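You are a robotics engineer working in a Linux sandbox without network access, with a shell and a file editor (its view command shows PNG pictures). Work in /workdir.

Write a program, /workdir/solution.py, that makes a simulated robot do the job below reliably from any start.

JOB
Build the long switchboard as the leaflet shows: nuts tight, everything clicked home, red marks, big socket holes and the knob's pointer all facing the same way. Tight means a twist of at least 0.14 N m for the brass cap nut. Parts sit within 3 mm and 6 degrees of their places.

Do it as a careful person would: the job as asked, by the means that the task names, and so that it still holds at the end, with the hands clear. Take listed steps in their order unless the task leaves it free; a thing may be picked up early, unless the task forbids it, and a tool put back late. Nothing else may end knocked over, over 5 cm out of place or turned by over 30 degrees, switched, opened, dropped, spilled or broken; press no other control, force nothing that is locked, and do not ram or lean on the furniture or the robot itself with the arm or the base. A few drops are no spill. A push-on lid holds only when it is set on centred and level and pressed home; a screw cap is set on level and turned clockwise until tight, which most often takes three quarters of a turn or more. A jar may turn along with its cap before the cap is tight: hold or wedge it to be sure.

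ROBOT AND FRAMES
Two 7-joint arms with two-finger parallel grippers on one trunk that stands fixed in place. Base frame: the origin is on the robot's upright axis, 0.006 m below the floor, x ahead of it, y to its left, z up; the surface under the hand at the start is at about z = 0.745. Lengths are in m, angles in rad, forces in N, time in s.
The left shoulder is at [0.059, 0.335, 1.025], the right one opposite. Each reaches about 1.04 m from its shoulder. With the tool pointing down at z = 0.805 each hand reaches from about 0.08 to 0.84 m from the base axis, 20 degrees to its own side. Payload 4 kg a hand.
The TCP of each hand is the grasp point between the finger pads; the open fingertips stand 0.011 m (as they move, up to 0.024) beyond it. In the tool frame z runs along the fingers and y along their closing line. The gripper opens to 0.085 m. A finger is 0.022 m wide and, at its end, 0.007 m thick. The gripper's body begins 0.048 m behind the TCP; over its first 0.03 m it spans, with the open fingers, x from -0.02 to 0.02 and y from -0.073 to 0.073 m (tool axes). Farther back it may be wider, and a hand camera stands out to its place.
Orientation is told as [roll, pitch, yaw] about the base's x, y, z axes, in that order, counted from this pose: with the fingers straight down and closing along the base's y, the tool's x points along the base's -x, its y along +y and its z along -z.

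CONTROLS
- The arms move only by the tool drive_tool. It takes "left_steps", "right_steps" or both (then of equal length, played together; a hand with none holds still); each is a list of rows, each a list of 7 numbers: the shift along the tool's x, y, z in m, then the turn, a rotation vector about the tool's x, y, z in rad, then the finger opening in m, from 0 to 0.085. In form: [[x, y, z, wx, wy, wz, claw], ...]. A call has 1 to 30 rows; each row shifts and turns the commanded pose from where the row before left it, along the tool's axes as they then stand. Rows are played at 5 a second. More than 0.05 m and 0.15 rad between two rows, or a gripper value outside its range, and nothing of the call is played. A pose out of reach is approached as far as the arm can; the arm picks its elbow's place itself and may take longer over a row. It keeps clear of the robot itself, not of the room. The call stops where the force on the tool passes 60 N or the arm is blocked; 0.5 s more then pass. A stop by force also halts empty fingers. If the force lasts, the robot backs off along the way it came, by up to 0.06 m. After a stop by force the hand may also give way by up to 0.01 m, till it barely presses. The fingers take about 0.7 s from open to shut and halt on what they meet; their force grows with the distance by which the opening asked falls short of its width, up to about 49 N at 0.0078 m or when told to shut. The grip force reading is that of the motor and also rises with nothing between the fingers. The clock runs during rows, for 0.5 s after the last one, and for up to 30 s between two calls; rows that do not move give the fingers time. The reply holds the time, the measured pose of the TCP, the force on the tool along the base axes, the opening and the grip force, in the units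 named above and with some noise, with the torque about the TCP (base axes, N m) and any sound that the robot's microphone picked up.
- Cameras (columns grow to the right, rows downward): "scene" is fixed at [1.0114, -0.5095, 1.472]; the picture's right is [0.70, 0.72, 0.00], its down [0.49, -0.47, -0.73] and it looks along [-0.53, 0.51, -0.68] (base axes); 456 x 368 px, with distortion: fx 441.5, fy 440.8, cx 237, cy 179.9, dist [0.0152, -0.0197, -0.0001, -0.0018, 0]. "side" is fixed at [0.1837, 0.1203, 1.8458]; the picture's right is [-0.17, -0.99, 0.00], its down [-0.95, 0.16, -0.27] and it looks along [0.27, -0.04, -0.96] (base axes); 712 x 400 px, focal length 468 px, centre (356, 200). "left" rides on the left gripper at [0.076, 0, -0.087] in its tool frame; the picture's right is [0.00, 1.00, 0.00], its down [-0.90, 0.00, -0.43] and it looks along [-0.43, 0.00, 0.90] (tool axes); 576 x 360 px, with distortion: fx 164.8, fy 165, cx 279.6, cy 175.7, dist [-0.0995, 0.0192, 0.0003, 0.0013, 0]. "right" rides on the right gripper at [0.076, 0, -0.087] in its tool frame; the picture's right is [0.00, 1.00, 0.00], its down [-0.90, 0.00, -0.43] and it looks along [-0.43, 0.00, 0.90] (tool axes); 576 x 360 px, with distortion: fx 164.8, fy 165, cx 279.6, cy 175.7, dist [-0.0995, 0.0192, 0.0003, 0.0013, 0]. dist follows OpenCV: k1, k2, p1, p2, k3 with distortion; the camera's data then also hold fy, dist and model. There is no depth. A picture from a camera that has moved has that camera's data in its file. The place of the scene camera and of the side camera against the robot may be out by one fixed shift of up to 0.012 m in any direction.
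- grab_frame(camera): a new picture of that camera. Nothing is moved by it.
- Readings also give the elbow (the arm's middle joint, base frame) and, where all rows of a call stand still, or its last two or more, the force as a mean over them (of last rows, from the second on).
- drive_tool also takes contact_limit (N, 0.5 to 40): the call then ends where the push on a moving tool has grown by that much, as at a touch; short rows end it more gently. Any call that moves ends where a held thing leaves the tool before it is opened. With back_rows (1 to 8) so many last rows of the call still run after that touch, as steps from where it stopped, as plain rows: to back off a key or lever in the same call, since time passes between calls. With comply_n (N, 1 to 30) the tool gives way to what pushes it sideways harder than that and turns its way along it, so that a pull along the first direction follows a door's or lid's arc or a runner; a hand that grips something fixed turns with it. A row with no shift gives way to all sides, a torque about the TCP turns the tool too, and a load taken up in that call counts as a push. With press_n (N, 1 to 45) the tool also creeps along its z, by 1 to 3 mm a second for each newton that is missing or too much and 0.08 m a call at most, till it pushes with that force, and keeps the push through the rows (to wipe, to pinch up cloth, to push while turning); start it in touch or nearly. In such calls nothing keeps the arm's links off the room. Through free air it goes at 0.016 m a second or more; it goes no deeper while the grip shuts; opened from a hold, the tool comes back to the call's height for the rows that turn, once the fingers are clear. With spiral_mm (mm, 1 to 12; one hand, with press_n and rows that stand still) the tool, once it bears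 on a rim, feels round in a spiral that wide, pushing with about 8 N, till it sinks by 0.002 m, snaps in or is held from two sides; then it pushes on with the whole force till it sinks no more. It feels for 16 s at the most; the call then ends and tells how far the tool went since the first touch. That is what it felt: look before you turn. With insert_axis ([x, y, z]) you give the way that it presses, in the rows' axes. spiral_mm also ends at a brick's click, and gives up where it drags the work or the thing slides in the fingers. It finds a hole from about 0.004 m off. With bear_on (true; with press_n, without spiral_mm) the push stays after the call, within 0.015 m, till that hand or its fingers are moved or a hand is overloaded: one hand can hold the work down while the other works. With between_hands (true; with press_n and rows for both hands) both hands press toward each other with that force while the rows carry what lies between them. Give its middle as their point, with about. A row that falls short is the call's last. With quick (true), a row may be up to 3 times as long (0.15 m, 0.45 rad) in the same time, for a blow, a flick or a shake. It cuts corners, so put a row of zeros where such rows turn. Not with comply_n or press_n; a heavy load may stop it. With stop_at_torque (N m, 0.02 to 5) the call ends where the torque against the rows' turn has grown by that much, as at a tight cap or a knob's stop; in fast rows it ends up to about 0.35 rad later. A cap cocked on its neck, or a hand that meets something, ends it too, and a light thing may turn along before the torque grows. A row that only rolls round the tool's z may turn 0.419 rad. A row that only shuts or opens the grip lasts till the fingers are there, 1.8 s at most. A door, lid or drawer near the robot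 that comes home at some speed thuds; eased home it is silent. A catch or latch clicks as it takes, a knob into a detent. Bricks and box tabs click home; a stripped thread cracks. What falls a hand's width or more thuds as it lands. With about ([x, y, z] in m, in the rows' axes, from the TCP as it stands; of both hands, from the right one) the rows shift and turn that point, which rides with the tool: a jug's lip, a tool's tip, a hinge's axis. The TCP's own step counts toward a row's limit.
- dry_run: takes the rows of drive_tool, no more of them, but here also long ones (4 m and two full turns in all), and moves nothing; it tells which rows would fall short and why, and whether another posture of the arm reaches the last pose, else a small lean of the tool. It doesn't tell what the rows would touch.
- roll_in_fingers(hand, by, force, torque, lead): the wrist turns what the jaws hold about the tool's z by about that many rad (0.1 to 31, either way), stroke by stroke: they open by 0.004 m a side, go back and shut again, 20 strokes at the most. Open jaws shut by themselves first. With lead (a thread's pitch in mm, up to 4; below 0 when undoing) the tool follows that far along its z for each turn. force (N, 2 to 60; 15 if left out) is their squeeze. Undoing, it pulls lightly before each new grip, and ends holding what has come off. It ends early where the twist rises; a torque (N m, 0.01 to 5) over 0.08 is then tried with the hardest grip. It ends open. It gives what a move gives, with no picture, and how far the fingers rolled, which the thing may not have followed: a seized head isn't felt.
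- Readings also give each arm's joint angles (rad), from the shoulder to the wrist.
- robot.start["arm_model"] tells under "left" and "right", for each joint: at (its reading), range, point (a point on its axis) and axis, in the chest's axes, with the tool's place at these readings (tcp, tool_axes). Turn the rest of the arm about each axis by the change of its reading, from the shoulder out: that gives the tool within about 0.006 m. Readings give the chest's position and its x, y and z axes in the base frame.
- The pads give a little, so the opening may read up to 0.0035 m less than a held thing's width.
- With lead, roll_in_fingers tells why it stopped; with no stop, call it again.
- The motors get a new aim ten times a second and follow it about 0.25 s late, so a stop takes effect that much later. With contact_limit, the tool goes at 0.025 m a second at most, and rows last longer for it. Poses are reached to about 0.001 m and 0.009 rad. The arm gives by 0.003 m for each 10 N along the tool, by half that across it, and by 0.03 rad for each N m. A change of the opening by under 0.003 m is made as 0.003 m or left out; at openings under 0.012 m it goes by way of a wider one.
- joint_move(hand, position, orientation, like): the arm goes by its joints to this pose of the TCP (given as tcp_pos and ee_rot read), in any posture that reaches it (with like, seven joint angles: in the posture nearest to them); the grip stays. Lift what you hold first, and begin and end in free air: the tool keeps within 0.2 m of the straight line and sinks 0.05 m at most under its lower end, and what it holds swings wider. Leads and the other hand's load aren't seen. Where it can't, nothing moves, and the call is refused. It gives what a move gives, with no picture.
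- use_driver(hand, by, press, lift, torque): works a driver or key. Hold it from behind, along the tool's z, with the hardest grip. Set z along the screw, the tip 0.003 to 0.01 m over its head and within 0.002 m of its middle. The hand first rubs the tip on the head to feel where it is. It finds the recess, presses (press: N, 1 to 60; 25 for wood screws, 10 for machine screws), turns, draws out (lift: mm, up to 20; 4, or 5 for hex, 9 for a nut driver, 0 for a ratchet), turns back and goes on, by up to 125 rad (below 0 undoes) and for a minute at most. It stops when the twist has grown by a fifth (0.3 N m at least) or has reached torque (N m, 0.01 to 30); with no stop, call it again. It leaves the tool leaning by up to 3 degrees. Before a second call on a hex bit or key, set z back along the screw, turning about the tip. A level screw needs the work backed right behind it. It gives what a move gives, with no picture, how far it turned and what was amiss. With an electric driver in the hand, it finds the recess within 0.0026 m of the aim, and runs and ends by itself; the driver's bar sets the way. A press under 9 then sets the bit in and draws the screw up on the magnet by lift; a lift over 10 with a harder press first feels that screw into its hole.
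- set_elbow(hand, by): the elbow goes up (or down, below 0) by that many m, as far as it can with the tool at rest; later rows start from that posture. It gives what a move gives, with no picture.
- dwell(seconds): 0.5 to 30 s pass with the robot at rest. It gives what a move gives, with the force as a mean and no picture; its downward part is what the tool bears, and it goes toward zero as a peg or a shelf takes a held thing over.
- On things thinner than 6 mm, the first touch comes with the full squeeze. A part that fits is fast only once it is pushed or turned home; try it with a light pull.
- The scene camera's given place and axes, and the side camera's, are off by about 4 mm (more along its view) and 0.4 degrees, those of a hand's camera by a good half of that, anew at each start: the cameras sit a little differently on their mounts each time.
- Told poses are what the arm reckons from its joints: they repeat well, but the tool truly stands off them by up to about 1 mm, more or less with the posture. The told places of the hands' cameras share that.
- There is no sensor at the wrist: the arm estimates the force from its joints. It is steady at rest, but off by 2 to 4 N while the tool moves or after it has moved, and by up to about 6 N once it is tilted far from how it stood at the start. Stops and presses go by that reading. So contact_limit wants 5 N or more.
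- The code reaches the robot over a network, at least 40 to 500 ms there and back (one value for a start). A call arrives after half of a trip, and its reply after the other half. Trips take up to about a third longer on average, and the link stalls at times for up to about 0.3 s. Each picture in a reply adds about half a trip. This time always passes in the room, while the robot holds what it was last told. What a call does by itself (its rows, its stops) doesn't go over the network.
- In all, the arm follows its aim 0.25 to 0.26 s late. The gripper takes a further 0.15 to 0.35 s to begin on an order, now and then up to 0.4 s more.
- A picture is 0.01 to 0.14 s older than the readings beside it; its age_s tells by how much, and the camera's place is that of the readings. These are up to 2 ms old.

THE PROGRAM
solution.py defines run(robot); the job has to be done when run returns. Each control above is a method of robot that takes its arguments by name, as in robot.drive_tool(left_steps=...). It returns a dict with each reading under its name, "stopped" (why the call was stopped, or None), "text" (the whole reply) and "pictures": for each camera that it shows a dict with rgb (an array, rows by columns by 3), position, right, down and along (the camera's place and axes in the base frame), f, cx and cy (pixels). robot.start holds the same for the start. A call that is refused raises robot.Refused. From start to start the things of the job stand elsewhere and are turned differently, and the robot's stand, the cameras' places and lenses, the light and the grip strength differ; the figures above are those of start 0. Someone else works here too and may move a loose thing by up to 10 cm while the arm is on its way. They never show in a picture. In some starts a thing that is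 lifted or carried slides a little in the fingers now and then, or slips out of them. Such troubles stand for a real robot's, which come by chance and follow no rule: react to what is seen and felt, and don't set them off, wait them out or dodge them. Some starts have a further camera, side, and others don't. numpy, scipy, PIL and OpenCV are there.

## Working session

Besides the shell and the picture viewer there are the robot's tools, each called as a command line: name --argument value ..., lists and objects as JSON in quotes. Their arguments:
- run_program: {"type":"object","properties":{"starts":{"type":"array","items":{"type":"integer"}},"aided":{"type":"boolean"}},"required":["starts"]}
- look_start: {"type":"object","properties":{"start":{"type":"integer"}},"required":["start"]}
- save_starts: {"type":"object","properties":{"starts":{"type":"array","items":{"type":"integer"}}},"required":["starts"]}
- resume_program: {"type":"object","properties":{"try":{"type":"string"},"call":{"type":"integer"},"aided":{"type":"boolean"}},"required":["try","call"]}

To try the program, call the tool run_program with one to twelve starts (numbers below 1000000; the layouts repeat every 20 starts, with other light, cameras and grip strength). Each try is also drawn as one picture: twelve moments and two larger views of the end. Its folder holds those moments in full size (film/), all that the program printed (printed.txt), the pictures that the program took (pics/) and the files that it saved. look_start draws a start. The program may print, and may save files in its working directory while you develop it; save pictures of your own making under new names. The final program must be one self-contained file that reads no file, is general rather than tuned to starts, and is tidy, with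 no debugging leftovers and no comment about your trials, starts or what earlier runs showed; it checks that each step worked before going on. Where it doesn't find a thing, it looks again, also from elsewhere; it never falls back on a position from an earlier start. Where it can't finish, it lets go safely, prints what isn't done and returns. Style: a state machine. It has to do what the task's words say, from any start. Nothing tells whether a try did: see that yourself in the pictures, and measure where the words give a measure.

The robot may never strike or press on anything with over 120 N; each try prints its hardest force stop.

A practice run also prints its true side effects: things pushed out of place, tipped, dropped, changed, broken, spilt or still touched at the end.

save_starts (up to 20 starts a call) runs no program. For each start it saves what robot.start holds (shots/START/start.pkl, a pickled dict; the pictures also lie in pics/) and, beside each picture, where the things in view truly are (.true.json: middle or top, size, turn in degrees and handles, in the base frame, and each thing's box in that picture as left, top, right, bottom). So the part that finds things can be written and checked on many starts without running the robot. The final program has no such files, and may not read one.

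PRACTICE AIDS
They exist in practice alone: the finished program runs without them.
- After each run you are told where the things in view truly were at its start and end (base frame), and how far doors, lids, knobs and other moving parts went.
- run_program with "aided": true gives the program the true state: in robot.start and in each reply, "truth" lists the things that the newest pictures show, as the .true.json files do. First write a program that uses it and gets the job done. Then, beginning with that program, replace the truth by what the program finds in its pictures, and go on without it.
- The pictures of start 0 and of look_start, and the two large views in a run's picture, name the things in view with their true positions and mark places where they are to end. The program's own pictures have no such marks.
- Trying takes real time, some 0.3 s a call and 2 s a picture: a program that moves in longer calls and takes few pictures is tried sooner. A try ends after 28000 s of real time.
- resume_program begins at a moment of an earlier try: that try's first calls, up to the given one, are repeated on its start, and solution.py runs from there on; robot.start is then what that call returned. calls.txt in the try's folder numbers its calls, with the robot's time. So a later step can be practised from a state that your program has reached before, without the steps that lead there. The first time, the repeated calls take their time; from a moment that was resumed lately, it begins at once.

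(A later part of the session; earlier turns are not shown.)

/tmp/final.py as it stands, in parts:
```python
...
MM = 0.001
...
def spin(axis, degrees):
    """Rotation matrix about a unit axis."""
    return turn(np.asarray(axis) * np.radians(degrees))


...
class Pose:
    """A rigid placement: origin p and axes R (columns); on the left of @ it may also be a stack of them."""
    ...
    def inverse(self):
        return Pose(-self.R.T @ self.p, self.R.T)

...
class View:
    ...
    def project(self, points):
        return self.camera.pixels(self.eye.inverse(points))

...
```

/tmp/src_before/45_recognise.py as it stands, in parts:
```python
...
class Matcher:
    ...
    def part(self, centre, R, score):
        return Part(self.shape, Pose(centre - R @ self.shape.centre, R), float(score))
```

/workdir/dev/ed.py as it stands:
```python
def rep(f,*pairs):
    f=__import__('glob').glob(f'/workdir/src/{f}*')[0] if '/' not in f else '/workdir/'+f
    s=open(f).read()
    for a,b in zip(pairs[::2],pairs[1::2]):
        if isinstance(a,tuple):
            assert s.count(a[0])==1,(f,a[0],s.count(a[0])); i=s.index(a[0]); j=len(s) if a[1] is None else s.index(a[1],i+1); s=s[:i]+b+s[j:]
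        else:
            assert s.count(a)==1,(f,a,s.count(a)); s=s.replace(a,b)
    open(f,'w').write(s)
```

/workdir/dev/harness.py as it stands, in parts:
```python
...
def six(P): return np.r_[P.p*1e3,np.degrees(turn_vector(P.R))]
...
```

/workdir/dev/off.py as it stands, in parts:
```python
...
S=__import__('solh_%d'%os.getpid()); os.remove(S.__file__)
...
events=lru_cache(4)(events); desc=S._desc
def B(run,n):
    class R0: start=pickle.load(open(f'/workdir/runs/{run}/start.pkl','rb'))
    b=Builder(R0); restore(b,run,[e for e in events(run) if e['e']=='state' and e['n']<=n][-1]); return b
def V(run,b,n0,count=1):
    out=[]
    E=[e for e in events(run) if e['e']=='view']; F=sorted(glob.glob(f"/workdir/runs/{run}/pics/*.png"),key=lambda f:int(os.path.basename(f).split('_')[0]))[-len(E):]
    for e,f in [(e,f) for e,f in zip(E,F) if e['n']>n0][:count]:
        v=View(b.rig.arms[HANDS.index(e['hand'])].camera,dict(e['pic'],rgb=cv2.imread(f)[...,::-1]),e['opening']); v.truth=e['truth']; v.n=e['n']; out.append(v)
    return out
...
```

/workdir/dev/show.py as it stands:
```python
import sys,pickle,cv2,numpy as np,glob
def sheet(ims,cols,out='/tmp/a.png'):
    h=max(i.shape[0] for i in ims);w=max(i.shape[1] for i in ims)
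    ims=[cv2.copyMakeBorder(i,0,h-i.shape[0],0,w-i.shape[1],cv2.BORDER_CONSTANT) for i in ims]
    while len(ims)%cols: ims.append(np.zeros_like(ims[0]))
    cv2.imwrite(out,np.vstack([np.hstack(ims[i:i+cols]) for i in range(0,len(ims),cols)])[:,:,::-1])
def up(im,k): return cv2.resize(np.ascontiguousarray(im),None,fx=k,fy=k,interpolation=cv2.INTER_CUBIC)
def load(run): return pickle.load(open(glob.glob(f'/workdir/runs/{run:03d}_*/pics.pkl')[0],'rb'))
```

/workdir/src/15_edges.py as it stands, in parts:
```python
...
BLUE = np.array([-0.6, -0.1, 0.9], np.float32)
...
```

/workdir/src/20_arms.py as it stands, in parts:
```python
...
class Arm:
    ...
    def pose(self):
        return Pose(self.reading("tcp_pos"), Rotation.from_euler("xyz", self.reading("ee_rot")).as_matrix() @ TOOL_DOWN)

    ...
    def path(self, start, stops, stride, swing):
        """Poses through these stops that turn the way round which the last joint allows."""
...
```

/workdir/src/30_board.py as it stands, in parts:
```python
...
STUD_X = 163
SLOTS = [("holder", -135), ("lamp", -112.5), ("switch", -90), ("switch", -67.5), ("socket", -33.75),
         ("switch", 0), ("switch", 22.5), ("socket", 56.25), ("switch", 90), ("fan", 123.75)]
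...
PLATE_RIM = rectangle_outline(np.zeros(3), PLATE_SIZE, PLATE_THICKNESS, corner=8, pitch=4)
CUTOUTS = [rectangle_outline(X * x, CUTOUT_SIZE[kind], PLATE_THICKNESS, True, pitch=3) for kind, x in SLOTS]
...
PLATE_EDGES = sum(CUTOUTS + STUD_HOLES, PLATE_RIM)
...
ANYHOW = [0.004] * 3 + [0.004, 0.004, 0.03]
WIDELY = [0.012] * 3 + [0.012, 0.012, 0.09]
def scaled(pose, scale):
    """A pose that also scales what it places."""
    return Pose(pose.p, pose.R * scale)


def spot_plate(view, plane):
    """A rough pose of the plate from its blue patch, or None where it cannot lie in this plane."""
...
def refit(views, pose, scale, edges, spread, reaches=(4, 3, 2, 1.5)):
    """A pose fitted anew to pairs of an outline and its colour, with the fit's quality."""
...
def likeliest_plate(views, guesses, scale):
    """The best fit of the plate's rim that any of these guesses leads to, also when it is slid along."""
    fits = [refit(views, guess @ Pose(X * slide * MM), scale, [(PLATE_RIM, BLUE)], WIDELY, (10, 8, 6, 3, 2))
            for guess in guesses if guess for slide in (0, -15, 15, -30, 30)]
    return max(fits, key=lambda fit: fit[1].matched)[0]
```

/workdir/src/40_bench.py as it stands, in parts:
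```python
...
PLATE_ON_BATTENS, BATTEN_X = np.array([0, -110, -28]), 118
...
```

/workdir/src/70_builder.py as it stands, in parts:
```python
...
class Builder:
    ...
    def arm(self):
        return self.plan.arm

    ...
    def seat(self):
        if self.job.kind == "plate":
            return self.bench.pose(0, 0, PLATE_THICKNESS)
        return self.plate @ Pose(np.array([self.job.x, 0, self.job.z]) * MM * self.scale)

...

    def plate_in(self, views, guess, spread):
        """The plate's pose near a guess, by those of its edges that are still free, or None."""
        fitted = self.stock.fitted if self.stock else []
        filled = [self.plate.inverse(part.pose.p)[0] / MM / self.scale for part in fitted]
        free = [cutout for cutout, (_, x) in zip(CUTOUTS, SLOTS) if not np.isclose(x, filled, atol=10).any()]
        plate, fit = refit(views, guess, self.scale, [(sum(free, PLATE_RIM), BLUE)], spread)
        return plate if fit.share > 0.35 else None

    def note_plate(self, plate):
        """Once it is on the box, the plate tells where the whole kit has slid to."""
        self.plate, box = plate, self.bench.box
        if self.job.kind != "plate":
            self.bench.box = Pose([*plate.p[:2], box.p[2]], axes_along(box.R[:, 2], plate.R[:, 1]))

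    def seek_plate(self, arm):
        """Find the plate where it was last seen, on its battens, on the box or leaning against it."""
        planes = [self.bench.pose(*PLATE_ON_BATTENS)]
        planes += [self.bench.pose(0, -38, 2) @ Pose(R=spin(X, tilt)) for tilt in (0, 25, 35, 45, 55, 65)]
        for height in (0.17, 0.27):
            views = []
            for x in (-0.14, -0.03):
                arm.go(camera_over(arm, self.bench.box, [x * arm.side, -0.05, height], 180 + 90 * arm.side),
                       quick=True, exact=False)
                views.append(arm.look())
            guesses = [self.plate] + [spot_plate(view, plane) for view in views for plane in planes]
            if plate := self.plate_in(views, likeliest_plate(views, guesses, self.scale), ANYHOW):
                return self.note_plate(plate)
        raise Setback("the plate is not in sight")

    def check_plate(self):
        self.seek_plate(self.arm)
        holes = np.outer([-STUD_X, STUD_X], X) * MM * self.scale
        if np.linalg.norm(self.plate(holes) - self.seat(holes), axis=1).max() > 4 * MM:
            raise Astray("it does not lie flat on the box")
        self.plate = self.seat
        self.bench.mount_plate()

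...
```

```bash
cd /workdir && cat src/*.py > solution.py; head -32 runs/041_start88/log.txt | cut -c1-220; cat src/30_board.py src/15_edges.py; cat dev/off.py
```

```text
   touch -0.6
   touch 0.3
@3 74s CALIBRATE k0.966 missing 14 cpu 1 MB 127 
@43 110s SURVEY k0.966 missing 0 cpu 20 MB 212 
@75 140s plate at +0 mm [   2. -110.  -27.] t0 sc0 l FIT c8 w74 gap5 off-6 d4 th15 lean 15/15 <[ 0.3 -0.8  1.5] yaw-0 tilt0>
   hold <[ 0.7 -0.5  1.1] yaw-0 tilt0>
   in 2.6
  !! FASTEN @99 it does not lie flat on the box
  !! FASTEN @112 it does not lie flat on the box
@118 204s plate at +0 mm [ 1. -2.  5.] t2 sc0 l FIT c16 w74 gap5 off-0 d2 th15 lean 16/15 <[-0.2 -0.9  1.4] yaw-0 tilt0>
   hold <[ 0.1 -0.3  0.9] yaw-0 tilt2>
   in 14.5 s1.7 1.8
@146 281s nut at +163 mm [387. -95. -38.] t0 sc374 r FIT c32 w18 gap5 off0 d4 th0 lean 0/0 <[-0.6 -0.4  0.2] yaw7 tilt0>
   hold <[-0.4 -0.4  0.6] yaw8 tilt0>
   in 10.8 s4.9
   touch 4.5
   roll 17 
   roll 16 
   roll 6 the twist at the wrist rose to the torque asked for
   touch 0.2
   touch 0.3
@208 551s nut at -163 mm [334. -65. -38.] t0 sc409 r set c14 w18 gap5 off0 d4 th0 lean 0/0 -> [   0. -125.] t0 <[-0.3 -0.4  0.2] yaw135 tilt0>
@233 593s nut at -163 mm [  -0. -124.  -36.] t0 sc397 l FIT c2 w18 gap5 off0 d4 th0 lean 0/0 <[ 0.3 -0.2  0.9] yaw99 tilt0>
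   hold <[-0.6 -0.   0.8] yaw96 tilt0>
   in 6.7 s6.8
   touch 6.6
   roll 14 
   roll 16 
   roll 8 the twist at the wrist rose to the torque asked for
   touch 2.0
   touch 2.4
@295 888s socket at -34 mm [231.  -2. -30.] t0 sc2388 r set c19 w43 gap5 off0 d4 th8 lean 7/7 -> [   0. -125.] t0 <[-0.8  0.3 -1.4] yaw-0 tilt0>
# ---------------------------------------------------------------------------
# The plate and the box: x runs to the robot's right, y away from it; sizes in mm before scaling
# ---------------------------------------------------------------------------

PLATE_SIZE = (354, 76.6)
PLATE_THICKNESS = 3
STUD_X = 163
SLOTS = [("holder", -135), ("lamp", -112.5), ("switch", -90), ("switch", -67.5), ("socket", -33.75),
         ("switch", 0), ("switch", 22.5), ("socket", 56.25), ("switch", 90), ("fan", 123.75)]
CUTOUT_SIZE = dict(holder=(16.4, 32.4), lamp=(15, 21.8), switch=(12, 34.5), socket=(31.6, 34.6), fan=(36.5, 29.7))

PLATE_RIM = rectangle_outline(np.zeros(3), PLATE_SIZE, PLATE_THICKNESS, corner=8, pitch=4)
CUTOUTS = [rectangle_outline(X * x, CUTOUT_SIZE[kind], PLATE_THICKNESS, True, pitch=3) for kind, x in SLOTS]
STUD_HOLES = [circle_outline(X * STUD_X * side, 5.1, PLATE_THICKNESS, True) for side in (-1, 1)]
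PLATE_EDGES = sum(CUTOUTS + STUD_HOLES, PLATE_RIM)

BOX_EDGES = rectangle_outline(np.zeros(3), (351, 73.6), 46, pitch=4) + rectangle_outline(
    np.zeros(3), (314.6, 58), 30, True, pitch=4)

# How far a pose may be off before it is fitted to pictures: shifts in m, then turns in rad
SIDEWAYS = [0.003, 0.003, 1e-6, 1e-6, 1e-6, 0.01]
SLIGHTLY = [0.003] * 3 + [1e-6, 1e-6, 0.01]
ANYHOW = [0.004] * 3 + [0.004, 0.004, 0.03]
WIDELY = [0.012] * 3 + [0.012, 0.012, 0.09]


def scaled(pose, scale):
    """A pose that also scales what it places."""
    return Pose(pose.p, pose.R * scale)


def spot_plate(view, plane):
    """A rough pose of the plate from its blue patch, or None where it cannot lie in this plane."""
    rgb = view.rgb.astype(np.float32)
    blue = (rgb[..., 2] > 1.7 * rgb[..., 0] + 8) & (rgb[..., 2] > 1.3 * rgb[..., 1]) & (view.clear > 0)
    patches = cv2.findContours(cv2.morphologyEx(blue.astype(np.uint8), cv2.MORPH_CLOSE, np.ones((3, 3))),
                               cv2.RETR_EXTERNAL, cv2.CHAIN_APPROX_NONE)[0]
    for patch in sorted(patches, key=cv2.contourArea, reverse=True)[:4]:
        points = view.on_plane(patch[:, 0], plane)[:, :2].astype(np.float32)
        corners = cv2.boxPoints(cv2.minAreaRect(points))
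        short, long = sorted(np.diff(corners[:3], axis=0), key=np.linalg.norm)
        if np.allclose(np.linalg.norm([long, short], axis=1) / MM / PLATE_SIZE, 1, atol=0.17):
            along = unit([*long, 0]) * np.sign(long[0])
            return plane @ Pose([*corners.mean(0), 0], np.column_stack([along, np.cross(Z, along), Z]))
    return None


def plate_on_table(views):
    """A rough pose of the plate on its battens that these views agree on, or None."""
    guesses = list(filter(None, (spot_plate(view, TABLE_AHEAD.shifted(Z * 0.028)) for view in views)))
    return Pose(np.median(stacked(guesses).p, 0), guesses[-1].R) if guesses else None


def seeing(views, pose, outline, share=0.2):
    return [view for view in views if view.shows(view.project(pose(outline.points))).mean() > share]


def calibrate(views, plate, scale, outline, reaches):
    """Fit the plate's pose, the kit's scale and the cameras' seats on the hands to many views."""
    cameras = list(dict.fromkeys(view.camera for view in views))

    def place(view):
        first = 7 + 6 * cameras.index(view.camera)
        return lambda x: ((view.tool @ view.camera.mount.nudged(x[first:first + 6])).inverse
                          @ scaled(plate.nudged(x), scale + x[6]))

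    sights = [Sight(view, outline, BLUE, place(view)) for view in seeing(views, plate, outline)]
    fit = fit_outlines(sights, [0.01] * 3 + [0.001, 0.001, 0.02, 0.03] + ([0.003] * 3 + [0.005] * 3) * len(cameras),
                       reaches)
    for camera, step in zip(cameras, fit.unknowns[7:].reshape(-1, 6)):
        camera.mount = camera.mount.nudged(step)
    for view in views:
        vars(view).pop("clear", None)
    return plate.nudged(fit.unknowns), scale + fit.unknowns[6], fit


def refit(views, pose, scale, edges, spread, reaches=(4, 3, 2, 1.5)):
    """A pose fitted anew to pairs of an outline and its colour, with the fit's quality."""
    def place(view):
        to_camera = view.eye.inverse
        return lambda x: to_camera @ scaled(pose.nudged(x), scale)

    fit = fit_outlines([Sight(view, outline, colour, place(view)) for view in views for outline, colour in edges],
                       spread, reaches)
    return pose.nudged(fit.unknowns), fit


def likeliest_plate(views, guesses, scale):
    """The best fit of the plate's rim that any of these guesses leads to, also when it is slid along."""
    fits = [refit(views, guess @ Pose(X * slide * MM), scale, [(PLATE_RIM, BLUE)], WIDELY, (10, 8, 6, 3, 2))
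            for guess in guesses if guess for slide in (0, -15, 15, -30, 30)]
    return max(fits, key=lambda fit: fit[1].matched)[0]


# ---------------------------------------------------------------------------
# Fitting known outlines to pictures
# ---------------------------------------------------------------------------

BLUE = np.array([-0.6, -0.1, 0.9], np.float32)
ORANGE = np.array([0.9, 0.1, -0.5], np.float32)
LEAST_CONTRAST = 6.0


@dataclass
class Outline:
    """Points along the edges of a flat face, across which one colour mix falls off."""
    points: np.ndarray
    outward: np.ndarray
    facing: np.ndarray
    wall: np.ndarray

    def __add__(self, other):
        return Outline(*(np.concatenate([a, b]) for a, b in zip(vars(self).values(), vars(other).values())))


def level_outline(points, outward, wall, hole):
    """Outline of an upward face (mm); wall is how far the face's side drops at the edge."""
    count = len(points)
    return Outline(np.array(points) * MM, np.array(outward) * (-1.0 if hole else 1.0),
                   np.tile(Z, (count, 1)), np.full(count, wall * MM))


def rectangle_outline(centre, size, wall=0.0, hole=False, corner=1.5, pitch=2.0):
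    points, outward = [], []
    for out, along, across, length in ((X, Y, *size), (Y, X, *size[::-1])):
        end = length / 2 - corner
        for t in np.linspace(-end, end, int(2 * end / pitch) + 2):
            for side in (out, -out):
                points.append(centre + side * across / 2 + along * t)
                outward.append(side)
    return level_outline(points, outward, wall, hole)


def ring(count):
    angles = np.arange(count) * 2 * np.pi / count
    return np.column_stack([np.cos(angles), np.sin(angles), np.zeros(count)])


def circle_outline(centre, diameter, wall=0.0, hole=False):
    outward = ring(max(12, int(2 * diameter)))
    return level_outline(centre + outward * diameter / 2, outward, wall, hole)


@dataclass
class Sight:
    """An outline in one view; place maps the unknowns to its (maybe scaled) pose in the camera's frame."""
    view: View
    outline: Outline
    colour: np.ndarray
    place: callable

    def match(self, unknowns, reach):
        """Model points, the pixels where their edge is found, the edge normals, and how many were sought."""
        pose, outline, camera = self.place(unknowns), self.outline, self.view.camera
        points, outward, facing = pose(outline.points), outline.outward @ pose.R.T, outline.facing @ pose.R.T
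        pixels = camera.pixels(points)
        along = unit(camera.pixels(points + np.cross(facing, outward) * 1e-4) - pixels)
        normal = along[:, ::-1] * [1, -1]
        normal *= np.sign(np.sum(normal * (camera.pixels(points + outward * 1e-4) - pixels), 1))[:, None]
        wall = np.sum(normal * (camera.pixels(points - facing * outline.wall[:, None]) - pixels), 1)
        blurred_with_wall = (wall > 0.5) & (wall < 2.5) & (reach < 3)
        keep = (self.view.shows(pixels) & (np.sum(unit(points) * facing, 1) < -0.35)
                & (unit(points)[:, 2] > 0.55) & ~blurred_with_wall)
        pixels, normal = pixels[keep], normal[keep]
        if not keep.any():
            return outline.points[keep], pixels, normal, 0
        steps = np.arange(-reach - 1, reach + 1.01, 0.5)
        profile = sample(self.view.rgb, pixels[:, None] + normal[:, None] * steps[:, None]) @ self.colour
        fall = (profile[:, :-3] - profile[:, 3:]) / 1.5
        middle = (steps[:-3] + steps[3:]) / 2
        best = np.argmax(fall[:, 1:-1] / (1 + 0.5 * (middle[1:-1] / reach) ** 2), 1) + 1
        before, peak, after = (fall[np.arange(len(best)), best + i] for i in (-1, 0, 1))
        offset = middle[best] + 0.25 * (after - before) / np.maximum(2 * peak - before - after, 1e-6)
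        found = (peak > LEAST_CONTRAST) & (peak >= before) & (peak >= after)
        return (outline.points[keep][found], (pixels + normal * offset[:, None])[found], normal[found],
                int(keep.sum()))


@dataclass
class Fit:
    unknowns: np.ndarray
    matched: int
    share: float


def fit_outlines(sights, spread, reaches=(4, 4, 2, 1.5, 1.5)):
    """Robust least squares of the edge distances; spread is the prior deviation of each unknown."""
    spread = np.array(spread, float)
    scaled = np.zeros(len(spread))
    for reach in reaches:
        matches = [sight.match(scaled * spread, reach) for sight in sights]

        def distances(values):
            return np.concatenate([
                np.sum((sight.view.camera.pixels(sight.place(values * spread)(points)) - found) * normal, 1)
                for sight, (points, found, normal, _) in zip(sights, matches)])

        miss = distances(scaled)
        slope = np.column_stack([(distances(scaled + 0.01 * e) - miss) / 0.01 for e in np.eye(len(spread))])
        step = np.zeros(len(spread))
        for width in reach * np.array([1, 0.5, 0.3, 0.2]):
            weighted = slope.T / (1 + ((miss + slope @ step) / width) ** 2) / 0.5 ** 2
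            step = -np.linalg.solve(weighted @ slope + np.eye(len(spread)), weighted @ miss + scaled)
        scaled += step
    matched = int(np.sum(np.abs(miss + slope @ step) < 0.6))
    return Fit(scaled * spread, matched, matched / max(1, sum(match[3] for match in matches)))


"""Offline access to a run: B(run, call) -> Builder at the last state change at or before that call; V(run,b,call) -> View."""
import os,sys,pickle,time
os.environ['OPENBLAS_NUM_THREADS']='1'
import glob
open('/tmp/solh_%d.py'%os.getpid(),'w').write(''.join(open(f).read() for f in sorted(glob.glob('/workdir/src/*.py'))+['/workdir/dev/harness.py']))
sys.dont_write_bytecode=True; sys.path[:0]=['/tmp','/workdir/dev']
S=__import__('solh_%d'%os.getpid()); os.remove(S.__file__)
globals().update({k:v for k,v in vars(S).items() if not k.startswith('__')})
from show import sheet,up
from functools import lru_cache
events=lru_cache(4)(events); desc=S._desc
def B(run,n):
    class R0: start=pickle.load(open(f'/workdir/runs/{run}/start.pkl','rb'))
    b=Builder(R0); restore(b,run,[e for e in events(run) if e['e']=='state' and e['n']<=n][-1]); return b
def V(run,b,n0,count=1):
    out=[]
    E=[e for e in events(run) if e['e']=='view']; F=sorted(glob.glob(f"/workdir/runs/{run}/pics/*.png"),key=lambda f:int(os.path.basename(f).split('_')[0]))[-len(E):]
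    for e,f in [(e,f) for e,f in zip(E,F) if e['n']>n0][:count]:
        v=View(b.rig.arms[HANDS.index(e['hand'])].camera,dict(e['pic'],rgb=cv2.imread(f)[...,::-1]),e['opening']); v.truth=e['truth']; v.n=e['n']; out.append(v)
    return out
def draw(crop,part,z=2,cut=24,text=''):
    im=up(np.clip(crop.rgb*1.25,0,255).astype(np.uint8),z).copy()
    if part is not None:
        sm=part.shape.fine; p=np.float32(crop.eye.inverse(part.centre))[None]; R=np.float32(crop.eye.R.T@part.pose.R)[None]
        line=np.argmax(SIGHT_LINES@(-R[0].T@unit(p[0]))); u,v=crop.pixels(p,R,sm.edge_points)
        for a,b,w in zip(u[0],v[0],sm.lengths[line]):
            if w>0: im[min(int((b+.5)*z),len(im)-1),min(int((a+.5)*z),len(im)-1)]=(0,255,0)
        u,v=crop.pixels(p,R,np.float32(np.array([[0,0,0],[0,.012,0]])-part.shape.centre).T)
        cv2.circle(im,(int((u[0,1]+.5)*z),int((v[0,1]+.5)*z)),1,(0,120,255),-1)
    im=im[cut*z:-cut*z,cut*z:-cut*z].copy()
    for i,t in enumerate(text.split('|')): cv2.putText(im,t,(2,11+12*i),0,0.38,(255,255,0),1)
    return im
def picks(b,part):
    te=b.terrain(part)
    for h in part.shape.handles:
        for a in b.rig.arms:
            o=[(180-T.tilt,180-g[0].tool.tilt,float(a.strain(T)),min(x.cost+te.crowding(part.pose@x.tool,x) for x in g)) for R,_ in h.approaches(0) for g in [h.grasps(R)] for T in [part.pose@g[0].tool] if T.tilt>124]
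            o=sorted(x for x in o if np.isfinite(x).all())
            if o: print(' w%.0f'%(h.width*1e3),a.name[0],' '.join('%.0f/%.0f:%.0f+%.0f'%x for x in sorted(o,key=lambda x:x[2]+x[3])[:5]))
```

```bash
cd /workdir/dev && cat > q2.py <<'E'
from off import *
import sys
np.set_printoptions(precision=1,suppress=True,linewidth=250)
for run in sys.argv[1:]:
  for run in sorted(os.path.basename(p) for p in glob.glob(f'/workdir/runs/{run}*')):
    if not os.path.exists(f'/workdir/runs/{run}/events.pkl'): continue
    E=[e for e in events(run) if e['e']=='state']
    for e,nx in zip(E,E[1:]):
        if e['state']=='FASTEN' and e['jobs'][0]['kind']=='plate':
            b=B(run,e['n']); vs=V(run,b,e['n'],2)
            planes = [b.bench.pose(*PLATE_ON_BATTENS)]+[b.bench.pose(0, -38, 2) @ Pose(R=spin(X, tilt)) for tilt in (0, 25, 35, 45, 55, 65)]
            g=[b.plate] + [spot_plate(view, plane) for view in vs for plane in planes]
            p=b.plate_in(vs,likeliest_plate(vs,g,b.scale),ANYHOW)
            if p is None: print(run,'none'); continue
            holes = np.outer([-STUD_X, STUD_X], X) * MM * b.scale
            T={t['name']:t for t in vs[-1].truth or []}; t=T.get('long cover plate'); bx=T.get('long varnished back box')
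            print(run,e['n'],b.arm.name[0],nx['state'][:4],((p(holes)-b.seat(holes))@b.seat.R*1e3).ravel(),'| true-seat',t and (np.array(t['centre'])+[0,0,.0015]-b.seat.p)@b.seat.R*1e3,t and t['tilt'],t and t['foot_top_z'],bx and t and (np.array(t['centre'])-bx['centre'])*1e3)
E
python q2.py 041 025 036
```

```text
041_start108 98 l TICK [-0.4 -1.   1.7 -0.4 -1.3 -0.6] | true-seat [-0.2 -1.1  1. ] 0 [0.792, 0.795] [-1.  1. 17.]
041_start110 99 l TICK [-1.3  0.4  0.2 -1.3  0.  -0.2] | true-seat [-0.3  1.   0.8] 0 [0.79, 0.793] [-1.  1. 17.]
041_start128 100 l TICK [ 0.2  0.1 -0.8  0.2  0.5  0.2] | true-seat [-0.4  0.9  0.7] 0 [0.792, 0.795] [-1.  0. 17.]
041_start188 104 l TICK [-0.6  1.2  0.5 -0.6  0.7  0.4] | true-seat [-0.5  1.1  1.3] 0 [0.792, 0.795] [ 0.  1. 17.]
041_start88 99 l RECO [-11.8  -1.8   2.3 -11.8  -1.1  -0.6] | true-seat [-0.6 -1.4  1.6] 0 [0.792, 0.795] [ 0.  0. 17.]
041_start88 112 l RECO [ 0.3 -1.7  2.   0.3 -1.6  3.9] | true-seat [-0.6 -1.4  1.6] 0 [0.792, 0.795] [ 0.  0. 17.]
041_start88 142 l TICK [-0.   0.5  1.1 -0.1 -1.2  3.4] | true-seat [-0.8 -0.2  1.6] 0 [0.792, 0.795] [ 1. -1. 17.]
025_start41 97 l CHOO [-0.8  0.2  0.2 -0.8 -0.5  0.8] | true-seat [-0.5  0.3  0.1] 0 [0.797, 0.8] [ 0.  0. 17.]
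025_start43 94 l CHOO [-0.1  1.3 -0.6 -0.1  1.  -0.4] | true-seat [0.2 0.9 0.5] 0 [0.799, 0.802] [ 1.  0. 17.]
025_start45 97 l CHOO [-0.6 -0.2  1.  -0.6 -0.6  0.7] | true-seat [-0.3  0.4  0.7] 0 [0.803, 0.806] [ 1.  0. 17.]
025_start47 97 l CHOO [ 0.1  0.5 -1.3  0.1  1.5  0.5] | true-seat [ 0.1  1.2 -0.8] 0 [0.798, 0.8] [ 1.  0. 17.]
025_start48 101 l CHOO [-0.7 -0.4  1.2 -0.7 -0.4 -0.2] | true-seat [-0.2 -0.5  1.4] 0 [0.792, 0.795] [ 0.  0. 17.]
025_start49 95 l CHOO [ 0.7  0.6 -1.2  0.7  0.4 -0.6] | true-seat [ 0.3 -0.4 -1.2] 0 [0.794, 0.797] [-1.  0. 17.]
025_start50 101 l CHOO [-1.1  0.4  0.3 -1.1 -1.1  2. ] | true-seat [-0.9  0.2  1.2] 0 [0.79, 0.793] [ 0.  1. 17.]
025_start53 97 r CHOO [-0.3  0.  -0.1 -0.3 -0.6  0.5] | true-seat [ 0.1 -0.   0.3] 0 [0.804, 0.807] [ 0.  0. 16.]
025_start54 98 l CHOO [ 0.2  0.2 -0.1  0.2 -1.2  0.2] | true-seat [ 0.2 -0.1  0. ] 0 [0.792, 0.795] [ 0.  0. 16.]
025_start55 98 r CHOO [ 0.2  0.5 -0.1  0.2  0.2 -0.7] | true-seat [ 0.2  1.1 -0. ] 0 [0.794, 0.797] [ 1. -1. 17.]
025_start57 100 r CHOO [ 0.7  0.1  0.8  0.7 -0.4  1.5] | true-seat [ 0.5 -0.3  0.1] 0 [0.799, 0.802] [ 0.  0. 16.]
025_start59 98 r CHOO [-0.2  0.6  0.1 -0.2  1.4 -0.2] | true-seat [0.2 1.5 0. ] 0 [0.799, 0.802] [ 1.  0. 17.]
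036_start0 none
036_start63 none
036_start67 none
036_start68 none
036_start70 none
```

```bash
cd /workdir/dev && cat > q3.py <<'E'
from off import *
np.set_printoptions(precision=1,suppress=True,linewidth=250)
run='041_start88'; ims=[]
for n in (99,112):
    b=B(run,n); vs=V(run,b,n,2)
    planes = [b.bench.pose(*PLATE_ON_BATTENS)]+[b.bench.pose(0, -38, 2) @ Pose(R=spin(X, tilt)) for tilt in (0, 25, 35, 45, 55, 65)]
    g=[b.plate] + [spot_plate(view, plane) for view in vs for plane in planes]
    for guess in g:
        if guess:
            for slide in (0,-15,15,-30,30):
                p,f=refit(vs, guess @ Pose(X * slide * MM), b.scale, [(PLATE_RIM, BLUE)], WIDELY, (10, 8, 6, 3, 2))
                q,f2=refit(vs,p,b.scale,[(PLATE_EDGES,BLUE)],ANYHOW)
                print(n,slide,S.six(b.seat.inverse@p),f.matched,round(f.share,2),S.six(b.seat.inverse@q),f2.matched,round(f2.share,2))
    q,f2=refit(vs,b.plate,b.scale,[(PLATE_EDGES,BLUE)],ANYHOW); print(' direct',S.six(b.seat.inverse@q),f2.matched,round(f2.share,2))
    p=b.plate_in(vs,likeliest_plate(vs,g,b.scale),ANYHOW)
    row=[]
    for v in vs:
        im=v.rgb.astype(np.uint8).copy()
        for u in v.project(scaled(p,b.scale)(PLATE_EDGES.points)):
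            if 0<u[0]<575 and 0<u[1]<359: im[int(u[1]+.5),int(u[0]+.5)]=(0,255,0)
        row.append(im)
    ims.append(np.hstack(row))
cv2.imwrite('/tmp/q3.png',np.vstack(ims)[...,::-1])
E
python q3.py
```

```text
99 0 [ 0.8 -1.5  0.7  0.9 -0.1  0.1] 200 0.87 [ 0.4 -1.7  2.9  0.9 -0.2  0. ] 462 0.85
99 -15 [-12.   -1.5   0.6   1.2   0.4   0.1] 206 0.83 [-14.5  -1.5   1.    1.2   0.5   0.1] 235 0.4
99 15 [14.7 -1.5  0.5  1.1  0.1  0.1] 182 0.81 [14.9 -1.3  0.5  1.1 -0.1  0.1] 221 0.4
99 -30 [-12.   -1.5   0.4   1.3   0.3   0.1] 201 0.81 [-11.9  -1.4   0.7   1.3   0.4   0.1] 246 0.42
99 30 [30.  -1.5  0.6  1.1 -0.1  0.1] 179 0.82 [23.4 -1.4  0.9  0.9 -0.3  0. ] 286 0.55
99 0 [ 0.8 -1.5  0.7  1.  -0.1  0.1] 202 0.88 [ 0.4 -1.7  2.8  0.8 -0.3  0. ] 458 0.84
99 -15 [23.4 -1.4  0.4  1.2  0.   0.1] 187 0.83 [23.3 -1.5  1.1  1.  -0.3  0.1] 287 0.54
99 15 [48.8 -1.4  0.6  1.1 -0.1  0.1] 176 0.85 [46.2 -1.4  0.9  1.  -0.2  0.1] 266 0.52
99 -30 [ 8.3 -1.4  0.4  1.2  0.   0.1] 183 0.8 [ 0.5 -1.7  2.7  1.  -0.4  0. ] 440 0.8
99 30 [69.2 -1.4  0.8  1.  -0.1  0.1] 155 0.87 [66.5 -1.3  0.9  1.  -0.2  0.1] 240 0.52
 direct [ 0.4 -1.8  2.6 -0.4 -0.3 -0. ] 479 0.89
112 0 [ 0.7 -1.3  0.   1.7 -0.1  0.1] 207 0.87 [ 0.3 -1.6  2.9  1.5 -0.3  0. ] 487 0.87
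112 -15 [-12.3  -1.3   0.    2.    0.6   0.1] 199 0.79 [-20.7  -1.3   1.    1.9   0.4   0.1] 299 0.5
112 15 [15.1 -1.2 -0.2  1.8  0.1  0.1] 182 0.79 [14.  -1.2 -0.1  1.7 -0.1  0.1] 221 0.4
112 -30 [-12.5  -1.3   0.1   1.8   0.3   0.1] 194 0.77 [-20.6  -1.3   0.8   1.7   0.3   0.1] 313 0.52
112 30 [30.4 -1.2 -0.   1.8 -0.2  0.1] 176 0.8 [23.7 -1.3  1.1  1.5 -0.5  0.1] 284 0.53
 direct [ 0.3 -1.7  2.9  1.2 -0.3  0. ] 480 0.87
```

View /tmp/q3.png

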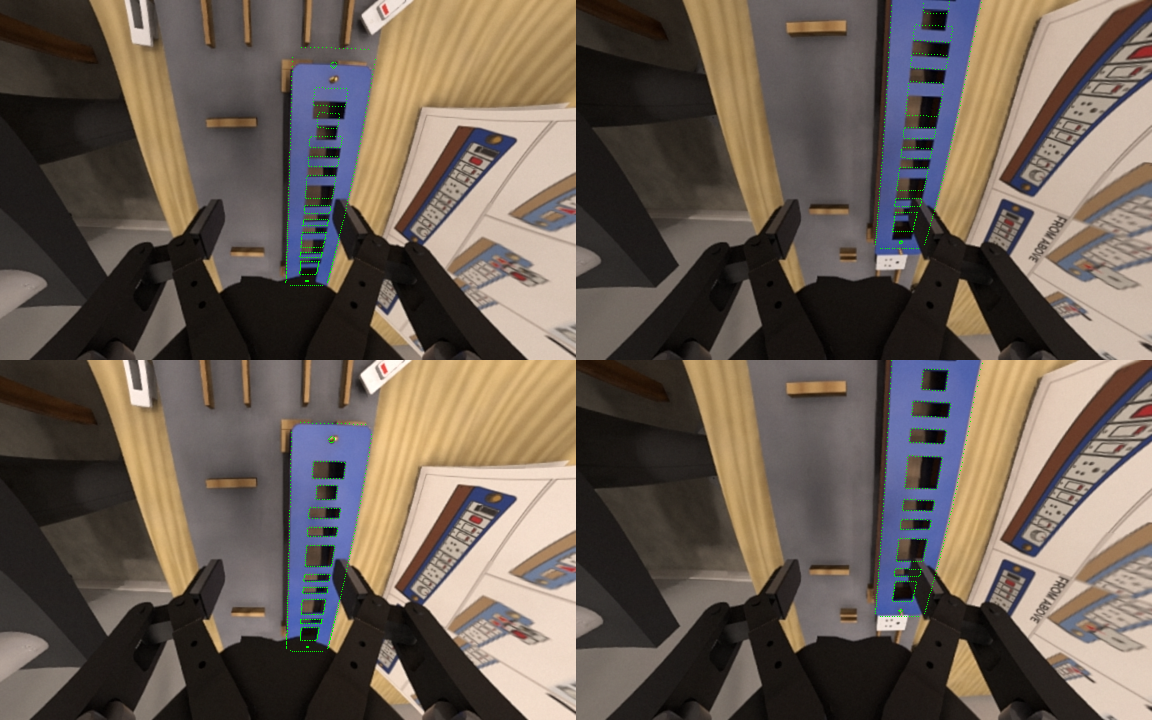

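```bash
cd /workdir/dev && cat r13.py; python - <<'E'
from ed import rep
rep('30', ('def likeliest_plate', None), '''def likeliest_plate(views, guesses, scale, edges):
    """The best fit to these edges of the plate that any of the guesses leads to, also when it is slid along."""
    rough = [refit(views, guess @ Pose(X * slide * MM), scale, [(PLATE_RIM, BLUE)], WIDELY, (10, 8, 6, 3, 2))[0]
             for guess in guesses if guess for slide in (0, -15, 15, -30, 30)]
    fits = [refit(views, pose, scale, [(edges, BLUE)], ANYHOW) for pose in rough]
    return max(fits, key=lambda fit: fit[1].matched * fit[1].share ** 2)[0]


''')
rep('70', ('    def plate_in(self', '    def note_plate'), '''    def free_edges(self):
        """The plate's rim and those of its cut-outs that are still empty."""
        fitted = self.stock.fitted if self.stock else []
        filled = [self.plate.inverse(part.pose.p)[0] / MM / self.scale for part in fitted]
        free = [cutout for cutout, (_, x) in zip(CUTOUTS, SLOTS) if not np.isclose(x, filled, atol=10).any()]
        return sum(free, PLATE_RIM)

    def plate_in(self, views, guess, spread):
        """The plate's pose near a guess, or None."""
        plate, fit = refit(views, guess, self.scale, [(self.free_edges(), BLUE)], spread)
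        return plate if fit.share > 0.35 else None

''', '''            if plate := self.plate_in(views, likeliest_plate(views, guesses, self.scale), ANYHOW):''',
'''            if plate := self.plate_in(views, likeliest_plate(views, guesses, self.scale, self.free_edges()), ANYHOW):''',
'axis=1).max() > 4 * MM:', 'axis=1).max() > 6 * MM:')
E
cat > q4.py <<'E'
"""every seek_plate in the logged runs: old against new choice, both against the truth"""
from off import *
import sys
np.set_printoptions(precision=1,suppress=True,linewidth=250)
def old(views,guesses,scale):
    fits=[refit(views, g @ Pose(X*s*MM), scale, [(PLATE_RIM, BLUE)], WIDELY, (10,8,6,3,2)) for g in guesses if g for s in (0,-15,15,-30,30)]
    return max(fits,key=lambda f:f[1].matched)[0]
N=0; errs=[]
for pre in sys.argv[1:]:
  for run in sorted(os.path.basename(p) for p in glob.glob(f'/workdir/runs/{pre}*')):
    if not os.path.exists(f'/workdir/runs/{run}/events.pkl'): continue
    E=[e for e in events(run) if e['e']=='state']
    for e in E:
        if not e['jobs']: continue
        j=e['jobs'][0]
        if not (e['state']=='REVISIT' or (e['state']=='FASTEN' and j['kind']=='plate') or (e['state']=='LOCATE' and (j['kind']=='plate' or (j['setbacks']>=1 and pre>='030')))): continue
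        b=B(run,e['n']); vs=V(run,b,e['n'],2)
        if len(vs)<2 or not vs[-1].truth: continue
        t={t['name']:t for t in vs[-1].truth}.get('long cover plate')
        if not t: continue
        planes=[b.bench.pose(*PLATE_ON_BATTENS)]+[b.bench.pose(0,-38,2)@Pose(R=spin(X,a)) for a in (0,25,35,45,55,65)]
        g=[b.plate]+[spot_plate(v,pl) for v in vs for pl in planes]
        t0=time.process_time(); pn=b.plate_in(vs,likeliest_plate(vs,g,b.scale,b.free_edges()),ANYHOW); dt=time.process_time()-t0
        po=b.plate_in(vs,old(vs,g,b.scale),ANYHOW)
        d=[np.full(3,99.) if p is None else (p([0,0,-.0015])-t['centre'])*1e3 for p in (po,pn)]
        errs.append([np.linalg.norm(x) for x in d]+[dt])
        if max(errs[-1][:2])>2.5 or len(b.stock.fitted)>9 or t['tilt']>3: print(run,e['n'],e['state'],j['kind'],'fitted',len(b.stock.fitted),'tilt',t['tilt'],'old',d[0],'new',d[1],pn and round(pn.tilt),flush=True)
errs=np.array(errs); print(len(errs),'median',np.median(errs,0),'over 3mm',(errs[:,:2]>3).sum(0),'max cpu',errs[:,2].max())
E
(timeout 560 python q4.py 041 027 > /tmp/qa.txt 2>&1 & timeout 560 python q4.py 025 028 030 > /tmp/qb.txt 2>&1; wait); cat /tmp/qa.txt /tmp/qb.txt
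```

```text
from off import *
for run,n in (('026_start5',77),('026_start10',75),('026_start0',75),('026_start17',75)):
    b=B(run,n); print(run)
    P=[b.bench.pose(0,y,-28) for y in (-76,-86)]+[b.bench.pose(8,-15,3)]
    for t,floor in ((20,-8),(25,-31),(33,-31),(49,-45.5),(58,-45.5)):
        L=-floor/np.sin(np.radians(t)); P.append(b.bench.pose(0,-37,0)@Pose(R=spin(X,t))@Pose(np.array([0,38.3-L,3])*MM*b.scale))
    for p in P:
        part=Part(b.stock.shapes['plate'],p)
        try: print('   ',desc(b.best_plan([part]),b.bench))
        except Setback as e:
            print('   ',round(p.tilt),e)
            if 0:
                te=b.terrain(part)
                for h in part.shape.handles:
                    for R,_ in h.approaches(0):
                        if R[2,2]<-0.999:
                            for g in h.grasps(R)[:12:4]:
                                T=p@g.tool; print('      ',h.centre[1].round(3),[round(float(a.strain(T)),1) for a in b.rig.arms],round(g.cost),[round(te.headroom(T(c),0 if i==0 else 3),1) for i,c in enumerate(hand_clouds(g.width,g.opening))])
041_start110 781 LOCATE lamp fitted 10 tilt 0 old [-1.8  0.7  0.4] new [-1.8  0.7  0.4] 0
041_start110 797 LOCATE lamp fitted 10 tilt 0 old [-1.7  0.9  0.6] new [-1.7  0.9  0.6] 0
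041_start110 828 LOCATE lamp fitted 10 tilt 0 old [-1.8  0.7  0.5] new [-1.9  0.7  0.5] 1
041_start88 99 FASTEN plate fitted 0 tilt 0 old [-1.4 11.1 -0.7] new [-0.2 -1.   1.3] 1
027_start17 99 LOCATE plate fitted 0 tilt 180 old [1.4 0.3 0.6] new [1.4 0.3 0.6] 1
027_start17 110 LOCATE plate fitted 0 tilt 180 old [1.5 0.2 0.5] new [1.4 0.2 0.5] 1
027_start17 125 LOCATE plate fitted 0 tilt 180 old [ 0.7 -0.1 -0.5] new [ 0.7 -0.  -0.5] 0
027_start17 149 FASTEN plate fitted 0 tilt 180 old [1.1 0.1 0.5] new [1.2 0.1 0.5] 1
027_start17 155 REVISIT plate fitted 0 tilt 180 old [1.1 0.3 0.8] new [1.1 0.3 0.8] 0
027_start17 161 FASTEN plate fitted 0 tilt 180 old [ 1.2 -0.1  0.4] new [ 1.2 -0.1  0.5] 0
027_start17 167 LOCATE plate fitted 0 tilt 180 old [1.  0.  0.4] new [0.9 0.  0.5] 0
027_start17 188 FASTEN plate fitted 0 tilt 180 old [ 1.3 -0.   0.5] new [ 1.3 -0.   0.4] 1
027_start5 98 LOCATE plate fitted 0 tilt 0 old [-7.6  0.5 -0.1] new [-7.9  0.5 -0.9] 25
40 median [1.3 1.2 0.2] over 3mm [2 1] max cpu 0.30450190800000065
028_start3 1056 REVISIT knob fitted 12 tilt 0 old [0.7 0.9 0.9] new [0.6 0.9 1. ] 0
030_start23 77 LOCATE plate fitted 0 tilt 0 old [-2.3  0.1 -1.3] new [-2.3  0.1 -1.3] 0
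030_start23 104 FASTEN plate fitted 0 tilt 0 old [-2.   0.9 -1.4] new [-2.1  0.9 -1.3] 1
67 median [0.8 0.8 0.2] over 3mm [0 0] max cpu 0.27056227399999955
```

```bash
cd /workdir && cat src/*.py > solution.py && cp solution.py /tmp/solution_v3.py && python -m pyflakes solution.py; awk 'length>120' solution.py | wc -l; diff /tmp/solution_v2.py solution.py
```

```text
0
379a380
> REACH_RESERVE = 0.015
477,478c478,479
<                 + 6 * ramp(bend, 0.3, -0.2) + 6 * ramp(elbow_room, 0.2, ELBOW_ROOM))
<         possible = ((spare > 0) & (wound < WINDING_LIMIT) & (across < ACROSS_LIMIT)
---
>                 + 6 * ramp(bend, 0.3, -0.2) + 6 * ramp(elbow_room, 0.2, ELBOW_ROOM) + 30 * (spare < 0))
>         possible = ((spare > -REACH_RESERVE) & (wound < WINDING_LIMIT) & (across < ACROSS_LIMIT)
755,759c756,761
< def likeliest_plate(views, guesses, scale):
<     """The best fit of the plate's rim that any of these guesses leads to, also when it is slid along."""
<     fits = [refit(views, guess @ Pose(X * slide * MM), scale, [(PLATE_RIM, BLUE)], WIDELY, (10, 8, 6, 3, 2))
<             for guess in guesses if guess for slide in (0, -15, 15, -30, 30)]
<     return max(fits, key=lambda fit: fit[1].matched)[0]
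---
> def likeliest_plate(views, guesses, scale, edges):
>     """The best fit to these edges of the plate that any of the guesses leads to, also when it is slid along."""
>     rough = [refit(views, guess @ Pose(X * slide * MM), scale, [(PLATE_RIM, BLUE)], WIDELY, (10, 8, 6, 3, 2))[0]
>              for guess in guesses if guess for slide in (0, -15, 15, -30, 30)]
>     fits = [refit(views, pose, scale, [(edges, BLUE)], ANYHOW) for pose in rough]
>     return max(fits, key=lambda fit: fit[1].matched * fit[1].share ** 2)[0]
2067,2068c2069,2070
<     def plate_in(self, views, guess, spread):
<         """The plate's pose near a guess, by those of its edges that are still free, or None."""
---
>     def free_edges(self):
>         """The plate's rim and those of its cut-outs that are still empty."""
2072c2074,2078
<         plate, fit = refit(views, guess, self.scale, [(sum(free, PLATE_RIM), BLUE)], spread)
---
>         return sum(free, PLATE_RIM)
> 
>     def plate_in(self, views, guess, spread):
>         """The plate's pose near a guess, or None."""
>         plate, fit = refit(views, guess, self.scale, [(self.free_edges(), BLUE)], spread)
2092c2098
<             if plate := self.plate_in(views, likeliest_plate(views, guesses, self.scale), ANYHOW):
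---
>             if plate := self.plate_in(views, likeliest_plate(views, guesses, self.scale, self.free_edges()), ANYHOW):
2099c2105
<         if np.linalg.norm(self.plate(holes) - self.seat(holes), axis=1).max() > 4 * MM:
---
>         if np.linalg.norm(self.plate(holes) - self.seat(holes), axis=1).max() > 6 * MM:
python3.13: No module named pyflakes
```

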